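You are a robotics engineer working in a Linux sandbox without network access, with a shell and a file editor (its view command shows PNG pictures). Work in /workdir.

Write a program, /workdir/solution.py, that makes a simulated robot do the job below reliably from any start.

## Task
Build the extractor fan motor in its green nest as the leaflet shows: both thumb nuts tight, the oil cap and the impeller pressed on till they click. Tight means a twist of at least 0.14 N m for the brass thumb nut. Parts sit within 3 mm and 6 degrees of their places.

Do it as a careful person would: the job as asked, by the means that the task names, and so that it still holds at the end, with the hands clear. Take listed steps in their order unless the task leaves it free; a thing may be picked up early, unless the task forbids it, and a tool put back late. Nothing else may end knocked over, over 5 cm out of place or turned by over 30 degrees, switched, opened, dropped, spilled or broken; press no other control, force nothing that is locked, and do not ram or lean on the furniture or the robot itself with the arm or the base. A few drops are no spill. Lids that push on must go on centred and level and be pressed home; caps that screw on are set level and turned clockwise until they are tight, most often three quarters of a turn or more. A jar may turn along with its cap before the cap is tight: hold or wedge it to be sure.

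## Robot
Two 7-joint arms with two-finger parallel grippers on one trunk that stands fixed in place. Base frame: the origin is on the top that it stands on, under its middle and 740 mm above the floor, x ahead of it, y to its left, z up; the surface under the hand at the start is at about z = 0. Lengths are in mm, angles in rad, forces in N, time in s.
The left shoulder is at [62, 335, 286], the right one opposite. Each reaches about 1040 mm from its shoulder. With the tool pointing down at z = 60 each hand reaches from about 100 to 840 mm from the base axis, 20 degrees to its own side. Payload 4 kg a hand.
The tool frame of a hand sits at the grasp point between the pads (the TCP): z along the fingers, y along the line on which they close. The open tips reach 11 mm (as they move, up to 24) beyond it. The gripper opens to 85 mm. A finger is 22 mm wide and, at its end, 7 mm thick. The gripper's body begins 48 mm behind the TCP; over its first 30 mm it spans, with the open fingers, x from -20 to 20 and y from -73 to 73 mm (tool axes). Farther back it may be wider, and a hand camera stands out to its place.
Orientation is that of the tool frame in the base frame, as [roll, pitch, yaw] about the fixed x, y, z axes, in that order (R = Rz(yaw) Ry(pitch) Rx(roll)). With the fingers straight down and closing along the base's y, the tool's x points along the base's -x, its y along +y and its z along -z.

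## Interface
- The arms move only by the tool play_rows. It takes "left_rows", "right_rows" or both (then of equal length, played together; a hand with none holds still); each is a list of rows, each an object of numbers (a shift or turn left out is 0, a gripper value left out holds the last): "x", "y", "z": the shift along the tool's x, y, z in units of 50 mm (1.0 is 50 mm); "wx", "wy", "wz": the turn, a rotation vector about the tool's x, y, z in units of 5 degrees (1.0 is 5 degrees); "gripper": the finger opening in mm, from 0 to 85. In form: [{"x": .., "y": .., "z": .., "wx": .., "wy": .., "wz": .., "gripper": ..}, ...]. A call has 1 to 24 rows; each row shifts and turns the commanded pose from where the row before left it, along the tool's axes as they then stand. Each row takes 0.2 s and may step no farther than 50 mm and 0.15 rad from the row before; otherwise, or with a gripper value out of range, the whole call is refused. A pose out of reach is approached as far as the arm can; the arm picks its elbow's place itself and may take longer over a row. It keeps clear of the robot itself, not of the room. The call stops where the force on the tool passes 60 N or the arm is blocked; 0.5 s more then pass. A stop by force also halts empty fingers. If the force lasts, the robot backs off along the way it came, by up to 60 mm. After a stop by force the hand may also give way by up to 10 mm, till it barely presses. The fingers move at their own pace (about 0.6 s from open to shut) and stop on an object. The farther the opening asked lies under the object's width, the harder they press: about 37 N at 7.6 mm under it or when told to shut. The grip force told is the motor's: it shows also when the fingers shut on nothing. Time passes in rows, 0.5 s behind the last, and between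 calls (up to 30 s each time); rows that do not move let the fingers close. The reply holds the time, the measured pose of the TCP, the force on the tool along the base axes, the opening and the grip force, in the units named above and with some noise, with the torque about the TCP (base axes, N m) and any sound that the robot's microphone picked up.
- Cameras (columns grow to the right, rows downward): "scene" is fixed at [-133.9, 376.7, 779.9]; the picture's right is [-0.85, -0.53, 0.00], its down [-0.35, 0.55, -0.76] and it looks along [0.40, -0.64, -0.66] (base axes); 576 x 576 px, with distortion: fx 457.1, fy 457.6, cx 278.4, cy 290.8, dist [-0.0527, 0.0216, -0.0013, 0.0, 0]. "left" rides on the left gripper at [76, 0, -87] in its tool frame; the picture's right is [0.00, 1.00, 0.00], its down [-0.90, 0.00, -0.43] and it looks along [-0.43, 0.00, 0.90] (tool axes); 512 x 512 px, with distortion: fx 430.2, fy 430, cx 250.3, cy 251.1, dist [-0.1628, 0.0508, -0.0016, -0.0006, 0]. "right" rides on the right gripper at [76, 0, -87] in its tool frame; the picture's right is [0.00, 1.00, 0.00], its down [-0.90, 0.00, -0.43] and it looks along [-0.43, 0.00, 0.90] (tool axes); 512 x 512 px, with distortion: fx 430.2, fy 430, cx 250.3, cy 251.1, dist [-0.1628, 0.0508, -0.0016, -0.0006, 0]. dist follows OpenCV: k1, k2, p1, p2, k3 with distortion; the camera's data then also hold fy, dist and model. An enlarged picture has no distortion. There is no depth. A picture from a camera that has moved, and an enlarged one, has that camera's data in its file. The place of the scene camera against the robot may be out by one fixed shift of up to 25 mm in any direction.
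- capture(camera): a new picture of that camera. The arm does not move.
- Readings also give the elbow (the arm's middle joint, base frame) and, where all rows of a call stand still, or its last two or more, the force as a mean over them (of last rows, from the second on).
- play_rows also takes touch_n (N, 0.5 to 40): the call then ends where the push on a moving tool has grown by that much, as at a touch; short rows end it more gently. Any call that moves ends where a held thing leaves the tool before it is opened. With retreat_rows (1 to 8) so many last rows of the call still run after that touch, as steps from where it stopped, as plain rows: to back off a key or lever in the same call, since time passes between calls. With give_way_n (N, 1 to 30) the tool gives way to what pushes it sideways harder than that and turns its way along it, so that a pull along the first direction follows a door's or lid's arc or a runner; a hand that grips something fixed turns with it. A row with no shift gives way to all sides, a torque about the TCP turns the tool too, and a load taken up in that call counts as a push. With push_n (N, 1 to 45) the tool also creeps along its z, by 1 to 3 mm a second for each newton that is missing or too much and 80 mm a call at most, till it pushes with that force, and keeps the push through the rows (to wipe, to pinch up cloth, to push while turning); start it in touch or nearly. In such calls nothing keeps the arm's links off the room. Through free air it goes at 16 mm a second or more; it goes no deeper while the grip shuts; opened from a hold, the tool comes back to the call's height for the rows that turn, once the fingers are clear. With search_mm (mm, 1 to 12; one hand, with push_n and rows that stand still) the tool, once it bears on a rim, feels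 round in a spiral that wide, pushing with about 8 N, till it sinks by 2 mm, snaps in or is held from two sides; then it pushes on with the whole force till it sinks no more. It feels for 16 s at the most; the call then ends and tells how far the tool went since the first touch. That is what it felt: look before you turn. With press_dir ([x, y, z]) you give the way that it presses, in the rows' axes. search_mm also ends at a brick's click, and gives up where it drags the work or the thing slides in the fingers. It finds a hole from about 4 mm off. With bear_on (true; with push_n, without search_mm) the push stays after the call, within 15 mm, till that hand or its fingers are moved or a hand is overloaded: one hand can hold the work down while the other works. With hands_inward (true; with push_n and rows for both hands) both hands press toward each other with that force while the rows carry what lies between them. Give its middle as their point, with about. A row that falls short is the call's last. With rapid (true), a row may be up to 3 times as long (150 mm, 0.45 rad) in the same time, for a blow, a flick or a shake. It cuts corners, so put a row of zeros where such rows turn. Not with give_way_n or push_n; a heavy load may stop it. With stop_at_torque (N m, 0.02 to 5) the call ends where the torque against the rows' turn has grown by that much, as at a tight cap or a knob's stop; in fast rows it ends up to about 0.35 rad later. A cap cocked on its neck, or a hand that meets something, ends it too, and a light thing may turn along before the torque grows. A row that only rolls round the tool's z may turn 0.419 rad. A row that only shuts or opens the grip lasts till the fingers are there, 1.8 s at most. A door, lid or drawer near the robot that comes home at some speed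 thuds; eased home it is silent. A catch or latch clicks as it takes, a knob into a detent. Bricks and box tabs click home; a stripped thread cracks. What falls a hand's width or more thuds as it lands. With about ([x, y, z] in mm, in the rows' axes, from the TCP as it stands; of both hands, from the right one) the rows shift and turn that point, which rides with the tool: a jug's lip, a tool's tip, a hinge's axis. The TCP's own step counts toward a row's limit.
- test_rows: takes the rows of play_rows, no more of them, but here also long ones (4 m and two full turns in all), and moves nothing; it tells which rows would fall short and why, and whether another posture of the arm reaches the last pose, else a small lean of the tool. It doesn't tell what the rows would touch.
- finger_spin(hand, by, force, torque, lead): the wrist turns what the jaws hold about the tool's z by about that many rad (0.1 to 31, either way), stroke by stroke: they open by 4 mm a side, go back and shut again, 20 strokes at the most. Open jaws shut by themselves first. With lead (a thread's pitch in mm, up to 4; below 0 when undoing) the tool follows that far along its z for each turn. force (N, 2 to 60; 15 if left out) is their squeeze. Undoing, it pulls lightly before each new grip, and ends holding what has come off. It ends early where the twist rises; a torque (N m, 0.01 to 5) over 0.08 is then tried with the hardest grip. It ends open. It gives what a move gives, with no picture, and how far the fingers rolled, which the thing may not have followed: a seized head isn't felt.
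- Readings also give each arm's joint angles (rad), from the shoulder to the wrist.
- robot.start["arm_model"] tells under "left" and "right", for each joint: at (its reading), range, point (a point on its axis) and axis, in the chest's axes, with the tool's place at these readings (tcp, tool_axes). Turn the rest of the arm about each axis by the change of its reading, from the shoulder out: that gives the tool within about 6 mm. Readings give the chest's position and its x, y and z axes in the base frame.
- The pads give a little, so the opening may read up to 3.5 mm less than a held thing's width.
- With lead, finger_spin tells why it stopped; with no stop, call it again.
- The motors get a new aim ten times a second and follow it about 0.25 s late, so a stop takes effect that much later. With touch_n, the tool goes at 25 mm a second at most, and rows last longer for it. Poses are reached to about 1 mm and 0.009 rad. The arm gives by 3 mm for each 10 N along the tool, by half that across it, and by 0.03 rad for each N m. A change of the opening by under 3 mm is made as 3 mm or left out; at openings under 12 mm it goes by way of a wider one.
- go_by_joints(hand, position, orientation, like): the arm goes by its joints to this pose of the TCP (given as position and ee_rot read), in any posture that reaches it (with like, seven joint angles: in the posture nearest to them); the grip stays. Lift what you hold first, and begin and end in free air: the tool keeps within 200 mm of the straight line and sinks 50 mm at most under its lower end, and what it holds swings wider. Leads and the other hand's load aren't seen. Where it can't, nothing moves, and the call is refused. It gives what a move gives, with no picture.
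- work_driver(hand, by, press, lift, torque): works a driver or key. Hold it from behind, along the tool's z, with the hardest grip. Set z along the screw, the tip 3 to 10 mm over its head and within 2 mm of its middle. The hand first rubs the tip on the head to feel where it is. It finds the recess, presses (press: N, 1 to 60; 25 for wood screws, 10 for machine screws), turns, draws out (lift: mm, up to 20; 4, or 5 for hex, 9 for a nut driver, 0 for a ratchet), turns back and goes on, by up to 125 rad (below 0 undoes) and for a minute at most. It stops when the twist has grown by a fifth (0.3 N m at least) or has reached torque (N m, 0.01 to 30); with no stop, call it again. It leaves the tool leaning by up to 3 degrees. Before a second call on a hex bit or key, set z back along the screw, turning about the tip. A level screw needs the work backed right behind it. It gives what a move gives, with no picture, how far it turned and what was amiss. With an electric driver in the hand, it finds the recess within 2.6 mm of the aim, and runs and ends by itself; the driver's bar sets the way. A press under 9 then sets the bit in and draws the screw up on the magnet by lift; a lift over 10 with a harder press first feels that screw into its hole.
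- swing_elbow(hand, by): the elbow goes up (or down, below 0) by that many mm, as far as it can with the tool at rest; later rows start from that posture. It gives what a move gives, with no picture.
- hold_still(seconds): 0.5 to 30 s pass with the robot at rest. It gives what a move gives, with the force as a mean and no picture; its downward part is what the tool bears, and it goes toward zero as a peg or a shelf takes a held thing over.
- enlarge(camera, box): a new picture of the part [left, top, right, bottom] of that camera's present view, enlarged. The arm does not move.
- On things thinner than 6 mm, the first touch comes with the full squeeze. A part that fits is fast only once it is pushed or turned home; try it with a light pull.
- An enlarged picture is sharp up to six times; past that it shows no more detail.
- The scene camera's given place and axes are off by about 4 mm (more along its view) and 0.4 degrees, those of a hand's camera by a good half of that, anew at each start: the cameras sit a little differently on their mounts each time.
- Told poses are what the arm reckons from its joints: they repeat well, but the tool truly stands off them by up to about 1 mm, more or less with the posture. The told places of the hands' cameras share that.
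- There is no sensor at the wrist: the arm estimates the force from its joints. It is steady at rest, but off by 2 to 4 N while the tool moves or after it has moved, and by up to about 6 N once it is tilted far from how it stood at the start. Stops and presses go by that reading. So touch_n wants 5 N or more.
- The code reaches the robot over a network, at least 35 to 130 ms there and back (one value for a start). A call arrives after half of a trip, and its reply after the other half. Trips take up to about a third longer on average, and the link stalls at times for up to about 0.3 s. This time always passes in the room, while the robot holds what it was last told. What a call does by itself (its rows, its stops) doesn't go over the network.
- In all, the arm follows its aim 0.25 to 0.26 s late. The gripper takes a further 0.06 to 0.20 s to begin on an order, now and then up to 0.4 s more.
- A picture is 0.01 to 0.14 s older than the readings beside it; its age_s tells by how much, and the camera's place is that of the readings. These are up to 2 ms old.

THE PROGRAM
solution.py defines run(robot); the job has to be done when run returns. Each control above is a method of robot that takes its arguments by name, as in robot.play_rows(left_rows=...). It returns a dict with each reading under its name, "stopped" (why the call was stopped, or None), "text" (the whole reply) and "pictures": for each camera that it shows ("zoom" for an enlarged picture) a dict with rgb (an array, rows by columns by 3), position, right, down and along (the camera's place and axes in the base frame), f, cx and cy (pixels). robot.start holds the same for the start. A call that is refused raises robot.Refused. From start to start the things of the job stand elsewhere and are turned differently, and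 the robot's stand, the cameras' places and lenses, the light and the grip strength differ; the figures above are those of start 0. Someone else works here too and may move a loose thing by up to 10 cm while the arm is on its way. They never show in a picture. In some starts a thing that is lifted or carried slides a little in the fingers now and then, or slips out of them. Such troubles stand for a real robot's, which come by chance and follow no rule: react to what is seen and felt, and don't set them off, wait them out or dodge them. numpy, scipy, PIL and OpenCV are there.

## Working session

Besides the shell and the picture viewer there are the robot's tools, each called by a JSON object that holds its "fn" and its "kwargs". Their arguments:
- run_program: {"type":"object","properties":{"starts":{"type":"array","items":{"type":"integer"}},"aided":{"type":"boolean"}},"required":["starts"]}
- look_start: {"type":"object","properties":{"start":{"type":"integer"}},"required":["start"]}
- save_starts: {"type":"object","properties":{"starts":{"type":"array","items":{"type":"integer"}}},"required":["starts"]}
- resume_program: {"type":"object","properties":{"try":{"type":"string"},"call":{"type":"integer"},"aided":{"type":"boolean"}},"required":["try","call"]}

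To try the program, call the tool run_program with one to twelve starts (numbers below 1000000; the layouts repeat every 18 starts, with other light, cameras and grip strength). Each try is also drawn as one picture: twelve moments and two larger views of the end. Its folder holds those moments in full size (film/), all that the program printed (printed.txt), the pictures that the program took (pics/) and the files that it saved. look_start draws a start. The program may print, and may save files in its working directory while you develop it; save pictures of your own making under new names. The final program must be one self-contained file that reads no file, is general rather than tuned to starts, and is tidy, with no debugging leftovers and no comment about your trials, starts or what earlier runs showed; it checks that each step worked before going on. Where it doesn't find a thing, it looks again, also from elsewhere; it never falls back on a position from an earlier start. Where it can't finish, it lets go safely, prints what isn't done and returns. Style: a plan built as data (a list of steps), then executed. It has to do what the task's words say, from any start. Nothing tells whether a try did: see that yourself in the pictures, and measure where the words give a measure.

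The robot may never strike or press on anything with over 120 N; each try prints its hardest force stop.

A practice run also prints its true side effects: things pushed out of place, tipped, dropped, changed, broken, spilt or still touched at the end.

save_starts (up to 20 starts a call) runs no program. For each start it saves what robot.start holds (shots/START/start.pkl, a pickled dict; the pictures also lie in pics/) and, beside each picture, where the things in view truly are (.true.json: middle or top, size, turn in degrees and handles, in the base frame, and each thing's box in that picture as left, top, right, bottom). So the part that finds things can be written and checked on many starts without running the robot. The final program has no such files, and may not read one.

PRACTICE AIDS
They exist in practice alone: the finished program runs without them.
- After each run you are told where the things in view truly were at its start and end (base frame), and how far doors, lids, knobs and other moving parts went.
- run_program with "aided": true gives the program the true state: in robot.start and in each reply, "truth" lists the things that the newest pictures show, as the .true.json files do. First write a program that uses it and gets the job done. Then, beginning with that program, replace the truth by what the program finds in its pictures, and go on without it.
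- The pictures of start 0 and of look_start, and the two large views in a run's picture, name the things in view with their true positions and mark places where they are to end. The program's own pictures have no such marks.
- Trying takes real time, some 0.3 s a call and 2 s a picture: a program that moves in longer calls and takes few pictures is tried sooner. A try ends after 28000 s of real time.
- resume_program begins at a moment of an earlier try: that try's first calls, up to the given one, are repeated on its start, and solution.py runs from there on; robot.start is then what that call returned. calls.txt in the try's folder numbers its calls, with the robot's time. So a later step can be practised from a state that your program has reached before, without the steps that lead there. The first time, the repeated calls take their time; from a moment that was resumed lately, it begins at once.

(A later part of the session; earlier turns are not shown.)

```bash
cd /workdir; wc -l src/*.py; ls runs | tail -15; cmp solution.py backup/solution_053.py
```

```text
    13 src/00_head.py
   281 src/10_geometry.py
   221 src/20_parts.py
   219 src/30_vision.py
   396 src/35_finding.py
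   206 src/40_arm.py
   237 src/50_grasping.py
   587 src/60_building.py
  2160 total
050_start1036
051_start1033
052_start1033
053_start1038
053_start1039
053_start1040
053_start1041
053_start1042
053_start1043
053_start1044
053_start1045
053_start1046
053_start1047
053_start1048
053_start1049
```

```bash
cd /workdir; cat src/00_head.py src/10_geometry.py src/20_parts.py
```

```text
"""Builds the extractor fan motor in its green nest, step by step as the leaflet shows."""
import itertools
import math
from contextlib import suppress
from dataclasses import dataclass
from functools import cached_property, lru_cache

import cv2
import numpy as np
from scipy.spatial import KDTree
from scipy.spatial.transform import Rotation


# ---------------------------------------------------------------- geometry

UP = np.array([0.0, 0.0, 1.0])


def unit(v):
    v = np.asarray(v, float)
    return v / np.maximum(np.linalg.norm(v, axis=-1, keepdims=True), 1e-9)


def apart(a, b):
    """The distance between two places, as seen from above."""
    return math.hypot(a[0] - b[0], a[1] - b[1])


def turn(vector):
    return Rotation.from_rotvec(vector).as_matrix()


def turn_of(matrix):
    return Rotation.from_matrix(matrix).as_rotvec()


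def about_y(angle):
    c, s = math.cos(angle), math.sin(angle)
    return np.array([[c, 0, s], [0, 1, 0], [-s, 0, c]])


def about_z(angle):
    c, s = math.cos(angle), math.sin(angle)
    return np.array([[c, -s, 0], [s, c, 0], [0, 0, 1]])


def swing(a, b):
    """The shortest turn that takes direction a to direction b."""
    axis = np.cross(a, b)
    if np.linalg.norm(axis) < 1e-6 and np.dot(a, b) < 0:
        axis = np.cross(a, [1.0, 0.3, 0.1])
    return turn(unit(axis) * math.acos(np.clip(np.dot(a, b), -1, 1)))


def all_round(count):
    """Directions spread evenly over the sphere."""
    z, angle = np.linspace(1, -1, count), np.arange(count) * math.pi * (3 - math.sqrt(5))
    return np.column_stack([np.sqrt(1 - z * z) * np.cos(angle), np.sqrt(1 - z * z) * np.sin(angle), z])


class Pose:
    """A place p (mm) and axes R."""

    def __init__(self, p=(0, 0, 0), R=None):
        self.p = np.array(p, float)
        self.R = np.eye(3) if R is None else R

    def __matmul__(self, other):
        return Pose(self.R @ other.p + self.p, self.R @ other.R)

    def __call__(self, points):
        return np.asarray(points, float) @ self.R.T + self.p

    def inverse(self):
        back = np.linalg.inv(self.R)
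        return Pose(-back @ self.p, back)

    def shifted(self, by):
        return Pose(self.p + by, self.R)

    def raised(self, by):
        return self.shifted(UP * by)

    @property
    def yaw(self):
        level = swing(self.R[:, 2], UP) @ self.R
        return math.atan2(level[1, 0], level[0, 0])

    @property
    def tilt(self):
        return math.acos(np.clip(self.R[2, 2], -1, 1))


def standing(x, y, z=0.0, yaw=0.0):
    return Pose((x, y, z), about_z(yaw))


# ---------------------------------------------------------------- solids

def line_samples(a, b, pitch):
    a, b = np.array(a, float), np.array(b, float)
    n = max(1, round(np.linalg.norm(b - a) / pitch))
    share = (np.arange(n) + 0.5)[:, None] / n
    return np.hstack([a + share * (b - a), np.tile(unit(b - a), (n, 1))])


class Region:
    """A flat figure with a quick test for points well inside it."""

    def __init__(self, outline):
        self.outline = np.array(outline, float)
        self.grain = max(0.04, np.ptp(self.outline, axis=0).max() / 1500)
        self.origin = self.outline.min(0) - 3 * self.grain

    @cached_property
    def mask(self):
        corners = (self.outline - self.origin) / self.grain
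        mask = np.zeros(corners.max(0).astype(int)[::-1] + 5, np.uint8)
        cv2.fillPoly(mask, [np.round(corners * 16).astype(np.int32)], 1, shift=4)
        return cv2.erode(mask, np.ones((5, 5), np.uint8)) > 0

    def holds(self, a, b):
        i = np.clip((a - self.origin[0]) / self.grain + 0.5, 0, self.mask.shape[1] - 1)
        j = np.clip((b - self.origin[1]) / self.grain + 0.5, 0, self.mask.shape[0] - 1)
        return self.mask[j.astype(int), i.astype(int)]


class Lathe:
    """A turned solid, given by its (radius, height) profile; plain lists corners that show no edge."""

    def __init__(self, profile, x=0.0, y=0.0, plain=()):
        self.profile, self.centre, self.plain = np.array(profile, float), np.array([x, y, 0.0]), plain
        r, z = self.profile.T
        self.low = self.centre + [-r.max(), -r.max(), z.min()]
        self.high = self.centre + [r.max(), r.max(), z.max()]
        self.region = Region(np.where(self.profile[:, :1] == 0, self.profile - [1, 0], self.profile))

    def holds(self, points):
        d = points - self.centre
        return self.region.holds(np.hypot(d[:, 0], d[:, 1]), d[:, 2])

    def edges(self, pitch):
        found = []
        for k, (r, z) in enumerate(self.profile):
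            if r > 0 and k not in self.plain:
                a = np.linspace(0, 2 * math.pi, max(8, round(2 * math.pi * r / pitch)), endpoint=False)
                c, s = np.cos(a), np.sin(a)
                found.append(np.column_stack([r * c, r * s, z + 0 * a, -s, c, 0 * a]) + [*self.centre, 0, 0, 0])
        return found

    def outlines(self, eye, pitch):
        """The lines along which the round walls turn away from the eye."""
        found = []
        d = eye - self.centre
        for (r, z0), (r1, z1) in zip(self.profile, self.profile[1:]):
            if r > 0 and r == r1 and z1 > z0 and math.hypot(d[0], d[1]) > 1.2 * r:
                for side in (-1, 1):
                    a = math.atan2(d[1], d[0]) + side * math.acos(r / math.hypot(d[0], d[1]))
                    foot = self.centre + [r * math.cos(a), r * math.sin(a), 0]
                    found.append(line_samples(foot + UP * z0, foot + UP * z1, pitch))
        return found


class Roller:
    """A round bar along x, of which only the outline shows."""

    def __init__(self, half_length, y, z, radius):
        self.centre, self.radius = np.array([0.0, y, z]), radius
        self.low, self.high = (self.centre + side * np.array([half_length, radius, radius]) for side in (-1, 1))

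    def holds(self, points):
        d = points - self.centre
        return (np.abs(d[:, 0]) < self.high[0]) & (np.hypot(d[:, 1], d[:, 2]) < self.radius - 0.08)

    def edges(self, pitch):
        return []

    def outlines(self, eye, pitch):
        aside = self.radius * unit(np.cross(eye - self.centre, (1, 0, 0)))
        end, middles = self.high * (1, 0, 0), (self.centre + aside, self.centre - aside)
        return [line_samples(middle - end, middle + end, pitch) for middle in middles]


class Prism:
    """A flat outline drawn up from z0 to z1."""

    def __init__(self, outline, z0, z1, uprights=True):
        self.region, self.uprights = Region(outline), uprights
        self.low = np.append(self.region.outline.min(0), z0)
        self.high = np.append(self.region.outline.max(0), z1)

    def holds(self, points):
        between = (points[:, 2] > self.low[2] + 0.08) & (points[:, 2] < self.high[2] - 0.08)
        return between & self.region.holds(points[:, 0], points[:, 1])

    def edges(self, pitch):
        found, corners = [], self.region.outline
        for a, b in zip(corners, np.roll(corners, -1, 0)):
            found += [line_samples([*a, z], [*b, z], pitch) for z in (self.low[2], self.high[2])]
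            if self.uprights:
                found.append(line_samples([*a, self.low[2]], [*a, self.high[2]], pitch))
        return found

    def outlines(self, eye, pitch):
        return []


def box(x0, x1, y0, y1, z0, z1, uprights=True):
    return Prism([(x0, y0), (x1, y0), (x1, y1), (x0, y1)], z0, z1, uprights)


def mirrored(half):
    """A whole outline from its half at x > 0."""
    return list(half) + [(-x, y) for x, y in half[::-1]]


class Shape:
    """Solids less hollows. It knows which of its edges an eye can see.

    lines are further edges; cores are solids that hide things but show no edges; screens hide other things only.
    """

    def __init__(self, solids, hollows=(), lines=(), cores=(), screens=(), pitch=1.0):
        self.solids, self.hollows, self.lines, self.pitch = list(solids), list(hollows), lines, pitch
        self.bulk = self.solids + list(cores)
        ends = np.reshape(lines, (-1, 3))
        self.low = np.vstack([s.low for s in self.bulk] + [ends]).min(0)
        self.high = np.vstack([s.high for s in self.bulk] + [ends]).max(0)
        self.middle = (self.low + self.high) / 2
        self.cover = Shape(self.bulk + list(screens)) if screens else self

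    def holds(self, points):
        inside = np.zeros(len(points), bool)
        for solid in self.bulk:
            inside |= solid.holds(points)
        for hollow in self.hollows:
            inside &= ~hollow.holds(points)
        return inside

    @property
    def block(self):
        """Its bounds as (x0, x1, y0, y1, z0, z1)."""
        return np.column_stack([self.low, self.high]).ravel()

    @cached_property
    def edges(self):
        found = [e for s in self.solids + self.hollows for e in s.edges(self.pitch)]
        return np.vstack(found + [line_samples(a, b, self.pitch) for a, b in self.lines])

    @cached_property
    def lumps(self):
        """Point sets whose convex hulls make up the shape, roughly."""
        lumps = [np.vstack(edges)[:, :3] for solid in self.bulk if (edges := solid.edges(3.0))]
        return lumps + ([np.reshape(self.lines, (-1, 3))] if self.lines else [])

    @cached_property
    def cloud(self):
        """Points on the edges and through the inside, for keeping clear of the shape."""
        inner = [np.stack(np.meshgrid(*(np.linspace(a + 0.2, b - 0.2, 1 + math.ceil((b - a) / 6))
                                        for a, b in zip(s.low, s.high))), -1).reshape(-1, 3) for s in self.bulk]
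        grid = np.vstack(inner)
        points = np.vstack([grid[self.holds(grid)], self.samples(np.array([1e3, 0, 0]))[:, :3]])
        return points[np.unique(np.round(points / 1.8), axis=0, return_index=True)[1]]

    def samples(self, eye):
        """Rows of (point, direction) on the edges and outlines, hidden ones too."""
        return np.vstack([self.edges] + [e for s in self.solids for e in s.outlines(eye, self.pitch)])

    def showing(self, eye):
        """The samples that the shape itself does not hide."""
        samples = self.samples(eye)
        return samples[~self.hides(samples[:, :3], eye) & ~self.holds(samples[:, :3])]

    def hides(self, points, eye):
        rays = eye - points
        length = np.linalg.norm(rays, axis=1)
        rays = rays / length[:, None] + 1e-9
        hidden = np.zeros(len(points), bool)
        for solid in self.bulk:
            a, b = (solid.low - points) / rays, (solid.high - points) / rays
            enter = np.maximum(np.minimum(a, b).max(1), 0.3)
            leave = np.minimum(np.maximum(a, b).min(1), length)
            hit = np.flatnonzero((leave > enter) & ~hidden)
            if len(hit):
                steps = np.linspace(0.01, 0.98, 14) ** 1.5
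                t = enter[hit, None] + steps * (leave - enter)[hit, None]
                probes = (points[hit, None] + t[..., None] * rays[hit, None]).reshape(-1, 3)
                inside = solid.holds(probes)
                for hollow in self.hollows:
                    inside &= ~hollow.holds(probes)
                hidden[hit] = inside.reshape(len(hit), -1).any(1)
        return hidden


# ---------------------------------------------------------------- the parts
# Each part's origin lies at its foot, on its axis. The nest's x runs along the studs, its y toward the posts.

STUD_X, STUD_TOP, SHAFT_TOP = 32.0, 71.0, 95.0


def nest_shape():
    solids = [box(-67.75, 67.75, -34.8, 59.65, 1.2, 8, uprights=False)]
    pocket = [(22.3, -15.25), (46.1, -15.25), (46.1, 15.25), (22.3, 15.25),
              (22.3, 9.5), (41, 9.5), (41, -9.5), (22.3, -9.5)]
    bolt = [(4.4 * math.sin(k * math.pi / 3), 4.4 * math.cos(k * math.pi / 3)) for k in range(6)]
    for side in (-1, 1):
        solids.append(Lathe([(0, 10), (4.95, 10), (4.95, 34.7), (0, 34.7)], side * 33, 36, plain=(1,)))
        solids.append(Prism([(side * x, y) for x, y in pocket], 10, 17.5))
        solids += [Prism(np.add(bolt, (side * 58, y)), 10, 12.5) for y in (-25, 50)]
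    return Shape(solids, pitch=1.8)


def bracket_shape():
    solids = [Lathe([(6.4, 3), (8.85, 3), (8.85, 11.8), (7.3, 11.8), (6.4, 10.7)])]
    stud = [(0, 25.9), (2.4, 25.9), (2.4, 69.6), (1.5, STUD_TOP), (0, STUD_TOP)]
    for side in (-1, 1):
        solids += [box(side * 8.6, side * 39.85, -8.8, 8.8, 0.1, 9, uprights=False),
                   Lathe([(0, 9), (6.92, 9), (6.92, 24.9), (6.23, 25.9), (0, 25.9)], side * STUD_X),
                   Lathe(stud, side * STUD_X, plain=(2,))]
    return Shape(solids, cores=[box(-9, 9, -8.8, 8.8, 0, 3)], pitch=1.2)


def core_shape():
    half = [(36.3, -20), (39, -17), (39, 42.6), (36.3, 45), (21, 45),
            (21, 40), (27, 40), (27, 30), (21, 30), (21, 20)]
    holes = [Lathe([(0, -0.4), (r, -0.4), (r, 0), (r, 16), (r, 16.4), (0, 16.4)], x, plain=(1, 4))
             for r, x in ((14.5, 0), (2.83, STUD_X), (2.83, -STUD_X))]
    return Shape([Prism(mirrored(half), 0, 16)], holes, pitch=1.5)


def coil_shape():
    solids = [Roller(14, y, z, 4) for y in (-7.7, 7.7) for z in (6.4, 27.8)]
    for side in (-1, 1):
        solids += [box(side * 18.26, side * 20.12, -12.6, 12.6, 0.3, 33.8),
                   box(side * 20.12, side * 26.27, -4.25, 4.25, 9.8, 23.2),
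                   box(side * 17.95, side * 18.9, 15, 24.7, 14.5, 19, uprights=False)]
    return Shape(solids, cores=[box(-17, 17, -11, 11, 6, 28), box(-17, 17, -8, 8, 3, 31)], pitch=1.2)


def rotor_shape():
    return Shape([Lathe([(0, 0), (2, 0), (3, 1), (3, 17), (0, 17)], plain=(1, 3)),
                  Lathe([(0, 17), (11.5, 17), (13.05, 18.3), (13.05, 20), (13.95, 20), (13.95, 36), (13.05, 36),
                         (13.05, 37.7), (11.5, 39), (0, 39)], plain=(3, 6)),
                  Lathe([(0, 39), (3, 39), (3, 94), (2, SHAFT_TOP), (0, SHAFT_TOP)])])


def bridge_shape():
    solids = [Lathe([(6.4, 14), (11.82, 14), (11.82, 27), (7.32, 27), (6.4, 26)])]
    for side in (-1, 1):
        solids += [Lathe([(2.95, 0), (7.9, 0), (7.9, 19), (2.95, 19)], side * STUD_X),
                   box(side * 9, side * 28, -6.55, 6.55, 11.8, 18.6, uprights=False)]
    return Shape(solids)


def impeller_shape():
    blade = np.array([(7.3, -3.5, 1.6), (22.1, -10.5, 1.6), (32.1, -14.2, 1.9), (41.15, -9, 4.1), (42.2, 0, 6.5),
                      (40.95, 10, 9.1), (32.7, 14.5, 11), (24.3, 12.4, 11.5), (7.2, 3.75, 11.2)])
    blades = [blade @ about_z(k * 2 * math.pi / 5).T for k in range(5)]
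    hub = Lathe([(0, 0), (9, 0), (9, 12.7), (9, 22.4), (7.5, 24), (0, 24)], plain=(1,))
    return Shape([hub], lines=[pair for b in blades for pair in zip(b, b[1:])],
                 screens=[Prism(b[:, :2], 2, 11) for b in blades])


def ring_shape(*profile, plain=()):
    return Shape([Lathe(profile, plain=plain)], pitch=0.7)


@dataclass(eq=False)
class Grip:
    """Pads close on a width round point, along across (None: any way square to the axis); tips go bite beyond it.

    The part can slide down by slack before it leaves the pads.
    """
    point: tuple
    width: float
    bite: float
    across: tuple = None
    soft: bool = False
    slack: float = 12.0

    @property
    def shut(self):
        """The opening to ask for: a firm grip, or a light one on a soft thing."""
        return max(0.0, self.width - (3 if self.soft else 8))


@dataclass
class Tint:
    """Ranges of a colour against the table's: hue in degrees (0 is red, 90 yellow), the others as logarithms."""
    hue: tuple
    strength: tuple
    brightness: tuple

    def matches(self, red, green, blue):
        colour = math.degrees(math.atan2(green - blue, red - green)), math.hypot(green - blue, red - green), green
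        ranges = self.hue, self.strength, self.brightness
        return all(low <= value <= high for value, (low, high) in zip(colour, ranges))


@dataclass(eq=False)
class Kind:
    """folds counts the like positions round the axis (0: round); rests are the tilts at which it can lie by itself;
    brass marks points whose colour tells the front from the back; a two-ended part is the same upside down."""
    name: str
    shape: Shape
    folds: int
    tint: Tint
    grips: tuple = ()
    rests: tuple = (0,)
    count: int = 1
    brass: list = None
    two_ended: bool = False

    @property
    def size(self):
        return np.linalg.norm(self.shape.high - self.shape.low)

    def resting(self, fall):
        axes = turn([fall, 0, 0])
        middle = axes @ self.shape.middle
        return Pose((-middle[0], -middle[1], -(self.shape.edges[:, :3] @ axes[2]).min()) if fall else (0, 0, 0), axes)


GREY = Tint((-180, 180), (0, 0.13), (-0.8, 0.6))
SIDE, OVER = math.pi / 2, math.pi
X, Y, Z = (1, 0, 0), (0, 1, 0), (0, 0, 1)

NEST = Kind('nest', nest_shape(), 1, Tint((135, 180), (0.12, 0.7), (-1, 0)))
BLOCK = Kind('rotor block', Shape([box(-25, 25, -25, 25, 0, 20)], pitch=1.5), 4,
             Tint((35, 62), (0.2, 0.6), (-0.7, 0.1)))
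BRACKET = Kind('studded bracket', bracket_shape(), 2, GREY,
               grips=(Grip((0, 0, 6), 17.9, 4, Y), Grip((STUD_X, 0, 19), 13.9, 6), Grip((-STUD_X, 0, 19), 13.9, 6),
                      Grip((0, 0, 5), 79.8, 3.5, X),
                      Grip((STUD_X, 0, 45), 4.8, 3, slack=28), Grip((-STUD_X, 0, 45), 4.8, 3, slack=28)),
               rests=(0, 1.68))
CORE = Kind('stator core', core_shape(), 1, GREY,
            grips=(Grip((0, 0, 9), 40, 6, Y), Grip((0, 10, 9), 78, 6, X), Grip((0, 5, 8), 16, 8, Z)),
            two_ended=True)
COIL = Kind('field coil', coil_shape(), 1, Tint((-160, -85), (0.16, 1.1), (-1.3, 0.2)),
            grips=(Grip((0, 0, 29), 40.1, 4.8, X), Grip((0, 0, 17), 52.5, 5, X), Grip((0, 0, 20), 23.6, 8, Y),
                   Grip((0, 0, 17), 30, 6, Z)),
            rests=(0, SIDE), brass=[(x, y, 18) for x in (-18.5, 18.5) for y in (19, 21, 23)], two_ended=True)
ROTOR = Kind('rotor', rotor_shape(), 0, GREY,
             grips=(Grip((0, 0, 62), 6, 10, slack=42), Grip((0, 0, 28), 28, 6)), rests=(SIDE, 0))
BRIDGE = Kind('bridge bracket', bridge_shape(), 2, GREY,
              grips=(Grip((0, 0, 21.5), 23.6, 5.5), Grip((0, 0, 11), 79.7, 5, X), Grip((0, 0, 20.5), 13, 4, Z)),
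              rests=(0, SIDE, OVER))
IMPELLER = Kind('impeller', impeller_shape(), 5, GREY, grips=(Grip((0, 0, 18), 18, 4.5),), rests=(0, OVER))
BUSH = Kind('bronze bush',
            ring_shape((3.25, 0), (5.1, 0), (6.1, 1), (6.1, 9.1), (9, 9.1), (9, 16.65), (8.73, 17), (4.46, 17),
                       (3.25, 15.8)),
            0, Tint((35, 64), (0.25, 1), (-0.9, 0.5)),
            grips=(Grip((0, 0, 13.4), 17.9, 3.0), Grip((0, 0, 5), 12.2, 3), Grip((0, 0, 8.5), 17, 5, Z)),
            rests=(0, SIDE, 1.22, OVER), count=2)
SPACER = Kind('shaft spacer',
              ring_shape((3.35, 0), (5.75, 0), (6.02, 0.2), (6.02, 9.65), (5.75, 10), (4.17, 10), (3.35, 9.15)),
              0, Tint((-20, 22), (0.25, 1.5), (-1.8, -0.2)),
              grips=(Grip((0, 0, 6), 12, 4), Grip((0, 0, 5), 10, 4, Z)), rests=(0, SIDE), two_ended=True)
FELT = Kind('felt ring',
            ring_shape((3.45, 0), (8.6, 0), (8.83, 0.2), (8.83, 7.55), (8.58, 8), (4.28, 8), (3.45, 7.1)),
            0, Tint((40, 125), (0.03, 0.2), (-0.15, 0.5)),
            grips=(Grip((0, 0, 4.5), 17.6, 2.8, soft=True), Grip((0, 0, 4), 8, 5, Z, soft=True)),
            rests=(0, SIDE), two_ended=True)
NUT = Kind('thumb nut',
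           ring_shape((2.9, 0), (6, 0), (6, 8), (10.06, 8.2), (10.06, 19), (9.97, 19), (9.97, 19.6), (9.71, 20),
                      (3.15, 20), (2.9, 19.5), plain=(4, 5)),
           0, Tint((64, 98), (0.22, 1.1), (-0.7, 0.7)),
           grips=(Grip((0, 0, 15), 20, 4.5), Grip((0, 0, 4), 12, 3), Grip((0, 0, 10), 20, 5, Z)),
           rests=(0, SIDE, OVER), count=2)
CAP = Kind('oil cap',
           ring_shape((10.47, 0), (12.25, 0), (12.5, 0.2), (12.5, 18.7), (12.24, 19), (3.95, 19), (3.7, 18.7),
                      (3.7, 17.6), (4.8, 16.6), (9.45, 16.6), (9.45, 1.05), plain=(7, 9)),
           0, Tint((-180, 180), (0, 0.13), (-1.8, -0.4)),
           grips=(Grip((0, 0, 12.5), 24.8, 5.5), Grip((0, 0, 9.5), 19, 6, Z)), rests=(0, SIDE, OVER))
SHAFT_END = Shape([Lathe([(0, 80), (3, 80), (3, 94), (2, SHAFT_TOP), (0, SHAFT_TOP)], plain=(1,))], pitch=0.3)
KINDS = (NEST, BLOCK, CORE, IMPELLER, COIL, BRACKET, BRIDGE, ROTOR, CAP, NUT, BUSH, FELT, SPACER)


# ---------------------------------------------------------------- the gripper, in tool axes
# Blocks are (x0, x1, y0, y1, z0, z1).

BODY = [(-20, 20, -45, 45, -78, -48), (-53, 100, -40, 40, -120, -76), (-48, 86, -48, 48, -175, -120),
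        (-50, 50, -60, 60, -360, -175)]


def tip_reach(opening):
    """How far the finger tips stand out beyond the TCP."""
    return 24.3 - 57.15 + math.sqrt(57.15 ** 2 - (opening / 2 - 5.9) ** 2)


def finger_blocks(narrow, wide):
    """The room that the pads, their backs, the knuckles and the links take between two openings."""
    a, b, far, near = narrow / 2, wide / 2, tip_reach(narrow), tip_reach(wide)
    one = [(-11, 11, a, b + 7, near - 37.5, far), (-8, 8, a + 6, b + 13.5, near - 45, far - 6.5),
           (-17.5, 17.5, a, b + 18, near - 56, far - 39), (-13.5, 13.5, a + 14, b + 33, near - 62, far - 43),
           (-20, 20, min(a, 8), max(b + 33, 62), -80, far - 56)]
    return one + [(x0, x1, -y1, -y0, z0, z1) for x0, x1, y0, y1, z0, z1 in one]


@lru_cache(maxsize=32)
def fingers_shape(opening):
    grown = np.array(finger_blocks(opening, opening)) + 0.5 * np.array([-1, 1, -1, 1, -1, 1])
    return Shape([box(*block) for block in grown])


def pads_shape(opening):
    """The edges of the two pads that the hand's own camera sees."""
    tip, lines = tip_reach(opening), []
    for side in (-1, 1):
        face, seam, back = (side * (opening / 2 + d) for d in (0.2, 1.75, 6.87))
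        root = tip - 37.55
        lines += [((11, back, root + 1), (11, back, tip - 5)), ((11, seam, root + 1), (11, seam, tip - 5)),
                  ((11, seam, root), (11, back, root)), ((10, seam, root), (7, seam, root)),
                  ((-11, face, tip - 5), (-11, face, root + 4)), ((-7, face, tip), (7, face, tip))]
    return Shape([], lines=lines, pitch=0.6)
```

```bash
cd /workdir; cat src/30_vision.py
```

```text
# ---------------------------------------------------------------- seeing

class View:
    """One picture with its camera. covers lists the (shape, pose) pairs that stand in the way."""

    def __init__(self, picture, mount=Pose(), covers=()):
        u, _, v = np.linalg.svd(np.column_stack([picture[k] for k in ('right', 'down', 'along')]))
        self.camera = Pose(picture['position'], u @ v) @ mount
        self.f, self.centre = picture['f'], np.array([picture['cx'], picture['cy']])
        self.rgb, self.covers = picture['rgb'], list(covers)
        self.size = np.array(self.rgb.shape[1::-1])

    @cached_property
    def light(self):
        return cv2.GaussianBlur(np.log(self.rgb.astype(np.float32) + 20), (0, 0), 0.8)

    @cached_property
    def sharp(self):
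        """Where the picture has sharp edges, which shadows and grain have not."""
        detail = self.light - cv2.GaussianBlur(self.light, (0, 0), 2.5)
        lines = np.linalg.norm(cv2.GaussianBlur(edge_field(detail), (0, 0), 1.5), axis=2) > 0.2
        _, patches, sizes, _ = cv2.connectedComponentsWithStats(lines.astype(np.uint8))
        return cv2.dilate((lines & (sizes[patches, cv2.CC_STAT_AREA] > 30)).astype(np.uint8), disc(2))

    @cached_property
    def bare(self):
        """Where the picture may show the bare table."""
        off = self.light - np.median(self.light[::4, ::4][self.sharp[::4, ::4] == 0], axis=0)
        return (self.sharp == 0) & (np.ptp(off, axis=2) < 0.13) & (off[..., 1] > -0.7)

    def project(self, points):
        local = (points - self.camera.p) @ self.camera.R
        return self.centre + self.f * local[..., :2] / np.maximum(local[..., 2:], 1)

    def shows(self, points, border=4):
        pixels = self.project(points)
        return ((pixels > border) & (pixels < self.size - 1 - border)).all(-1)

    def ground(self, pixel, z=0.0):
        """Where the ray through a pixel meets the height z."""
        ray = self.camera.R @ np.append((np.asarray(pixel) - self.centre) / self.f, 1)
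        return self.camera.p + ray * (z - self.camera.p[2]) / min(ray[2], -1e-3)

    def pixel_size(self, point):
        return (point - self.camera.p) @ self.camera.R[:, 2] / self.f

    def visible(self, bodies, covers=()):
        """The edge points of some (shape, pose) pairs that the picture should show, and their directions."""
        points, directions = [], []
        for shape, pose in bodies:
            samples = shape.samples(pose.inverse()(self.camera.p))
            points.append(pose(samples[:, :3]))
            directions.append(samples[:, 3:] @ pose.R.T)
        points, directions = np.vstack(points), np.vstack(directions)
        keep = np.flatnonzero(self.shows(points))
        for shape, pose in [*bodies, *((shape.cover, pose) for shape, pose in [*covers, *self.covers])]:
            local = pose.inverse()
            inside = local(points[keep])
            keep = keep[~shape.hides(inside, local(self.camera.p)) & ~shape.holds(inside)]
        return points[keep], directions[keep]

    def unexplained(self, bodies):
        """An image that is 0 along the edges of the bodies and 1 elsewhere."""
        image = np.ones(self.rgb.shape[:2], np.float32)
        for point in self.visible(bodies)[0] if bodies else ():
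            pixel = np.round(self.project(point)).astype(int).tolist()
            cv2.circle(image, pixel, round(1.2 / self.pixel_size(point)), 0, -1)
        return image

    def silhouette(self, shape, pose):
        """A mask of the picture's part that the shape's solids take up."""
        mask = np.zeros(self.rgb.shape[:2], np.uint8)
        for points in shape.lumps:
            cv2.fillConvexPoly(mask, cv2.convexHull(np.round(self.project(pose(points))).astype(np.int32)), 1)
        return mask

    def colour(self, shape, pose):
        """A thing's colour against the bare table around it; None if it does not stand on bare table."""
        inside, size = self.silhouette(shape, pose), self.pixel_size(pose.p)
        left, top, width, height = cv2.boundingRect(inside)
        rim = int(25 / size)
        near = np.s_[max(0, top - rim):top + height + rim, max(0, left - rim):left + width + rim]
        inside, light = inside[near], self.light[near]
        away = cv2.distanceTransform(1 - inside, cv2.DIST_L2, 3) * size
        own, ring = cv2.erode(inside, disc(1)) > 0, (away > 5) & (away < 25)
        around = ring & self.bare[near]
        if own.sum() < 10 or around.sum() <= 0.25 * ring.sum():
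            return None
        return np.median(light[own], axis=0) - np.median(light[around], axis=0)

    def normals(self, points, directions):
        pixels = self.project(points)
        along = unit(self.project(points + 0.1 * directions) - pixels)
        return pixels, np.column_stack([-along[:, 1], along[:, 0]])

    def nearest_edges(self, points, directions, reach):
        """For each model point: how far across (px) the picture's edge lies, how sure that is, and the normal."""
        pixels, normals = self.normals(points, directions)
        along = normals[:, ::-1] * [1, -1]
        steps = np.arange(-int(2.5 * reach + 3), int(2.5 * reach + 3) + 1.0)
        strips = []
        for k in (-2, 0, 2):
            grid = (pixels[:, None] + steps[:, None] * normals[:, None] + k * along[:, None]).astype(np.float32)
            strips.append(cv2.remap(self.light, grid, None, cv2.INTER_LINEAR, borderMode=cv2.BORDER_REPLICATE))
        profile = sum(strips) / 3
        slope = np.linalg.norm(profile[:, 2:] - profile[:, :-2], axis=2)
        lengthwise = np.linalg.norm(strips[2] - strips[0], axis=2)[:, 2:-2] / 2
        before, here, after = slope[:, :-2], slope[:, 1:-1], slope[:, 2:]
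        peak = (here > before) & (here >= after)
        where = steps[2:-2] + peak * 0.5 * (before - after) / np.where(peak, before - 2 * here + after, 1)
        strength = here ** 2 / (here ** 2 + 0.06 ** 2 + (3 * lengthwise) ** 2)
        weight = peak * strength * np.exp(-where ** 2 / (2 * reach ** 2))
        total = weight.sum(1)
        return (weight * where).sum(1) / (total + 1e-9), weight.max(1), normals

    def lock(self, points, directions, span):
        """The shift in the picture (px, up to span mm) that best lays the model's edges on the picture's."""
        size = self.pixel_size(points.mean(0))
        shrink = max(1.0, 0.3 / size)
        light = cv2.resize(self.light, None, fx=1 / shrink, fy=1 / shrink, interpolation=cv2.INTER_AREA)
        field = cv2.GaussianBlur(edge_field(light), (0, 0), 0.8)
        pixels, normals = self.normals(points, directions)
        pixels = (pixels + 0.5) / shrink - 0.5
        r = int(span / size / shrink) + 1
        field = cv2.copyMakeBorder(field, r, r + 2, r, r + 2, cv2.BORDER_CONSTANT)
        pattern = np.zeros((light.shape[0] + 2, light.shape[1] + 2, 2), np.float32)
        i, j = np.round(pixels).astype(int).T
        np.add.at(pattern, (j, i), doubled(normals))
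        scores = cv2.matchTemplate(field, pattern, cv2.TM_CCORR)
        return (np.array(cv2.minMaxLoc(scores)[3]) - r) * shrink


def disc(radius):
    return cv2.getStructuringElement(cv2.MORPH_ELLIPSE, (2 * radius + 1, 2 * radius + 1))


def doubled(normals):
    """Directions as vectors of twice their angle, so that opposite ones are alike."""
    x, y = normals[..., 0], normals[..., 1]
    return np.stack([x * x - y * y, 2 * x * y], -1)


def edge_field(light):
    """Per pixel: the doubled direction of the edge there, of length 0 (none) to 1 (clear)."""
    dx, dy = (cv2.Sobel(light, cv2.CV_32F, *order, scale=0.25) for order in ((1, 0), (0, 1)))
    xx, yy, xy = (dx * dx).sum(2), (dy * dy).sum(2), (dx * dy).sum(2)
    return np.dstack([xx - yy, 2 * xy]) / (xx + yy + 0.07 ** 2)[..., None]


@dataclass
class Fit:
    pose: Pose
    score: float
    points: int = 0

    @property
    def evidence(self):
        """Grows with the edges that are found, and shrinks with those that are not."""
        return (self.score - 0.3) * self.points


def best(fits):
    return max(fits, key=lambda found: found.score)


def fit(bodies, pose, views, slack, tilt, spin, covers=(), span=0.0, pivot=None, rough=False):
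    """Lays a model on the edges in the views, starting from pose and kept near it.

    bodies is a shape, or (shape, pose) pairs that move as one. slack (mm along the base axes),
    tilt and spin (rad) tell how far off the start may be; span (mm) first searches that far sideways,
    and a rough start is first drawn to edges farther off.
    The score is the share of the model's edges that the pictures show.
    """
    bodies = [(bodies, Pose())] if isinstance(bodies, Shape) else bodies
    pivot = bodies[0][0].middle if pivot is None else np.array(pivot, float)
    stiffness = np.diag(1 / np.array([*np.broadcast_to(slack, 3), tilt, tilt, spin], float) ** 2)
    start = pose

    def edges():
        found = [(v, *v.visible([(s, pose @ p) for s, p in bodies], covers)) for v in views]
        local = pose.inverse()
        return [(v, local(points), directions @ pose.R) for v, points, directions in found if len(points) > 15]

    def step(rows):
        moved = np.append(pose(pivot) - start(pivot), turn_of(pose.R @ start.R.T))
        matrix, pull = stiffness.copy(), -stiffness @ moved
        for view, points, normals, offsets, weights in rows:
            local = (points - view.camera.p) @ view.camera.R
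            across = np.column_stack([normals, -(normals * local[:, :2]).sum(1) / local[:, 2]])
            across = across @ view.camera.R.T * view.f / local[:, 2:]
            jacobian = np.hstack([across, np.cross(points - pose(pivot), across)])
            matrix += jacobian.T @ (jacobian * weights[:, None])
            pull += jacobian.T @ (weights * offsets)
        change = np.linalg.solve(matrix, pull)
        R = turn(change[3:]) @ pose.R
        return Pose(pose(pivot) + change[:3] - R @ pivot, R)

    seen = edges()
    if not seen:
        return Fit(pose, 0.0)
    if span:
        marks = [(view, points.mean(0), view.lock(pose(points), directions @ pose.R.T, span))
                 for view, points, directions in seen]
        for _ in range(3):
            pose = step([(view, np.tile(pose(mark), (2, 1)), np.eye(2),
                          shift + view.project(start(mark)) - view.project(pose(mark)), np.ones(2))
                         for view, mark, shift in marks])
    for reaches in [(12, 12, 9, 9, 6, 6)] * rough + [(4, 4, 3, 3, 2), (2, 1.5, 1.5, 1, 1, 1)]:
        seen = edges()
        for reach in reaches:
            rows = []
            for view, points, directions in seen:
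                wide = max(1.0, reach * min(1.0, 0.25 / view.pixel_size(pose(pivot))))
                offsets, sure, normals = view.nearest_edges(pose(points), directions @ pose.R.T, wide)
                weights = sure / (sure + 0.3) * min(1, 250 / len(points)) / (0.5 + wide ** 2)
                rows.append((view, pose(points), normals, offsets, weights))
            pose = step(rows)
    sure = [view.nearest_edges(pose(points), directions @ pose.R.T, 1.3)[1] for view, points, directions in seen]
    return Fit(pose, float(np.concatenate(sure).mean()), sum(map(len, sure))) if sure else Fit(pose, 0.0)
```

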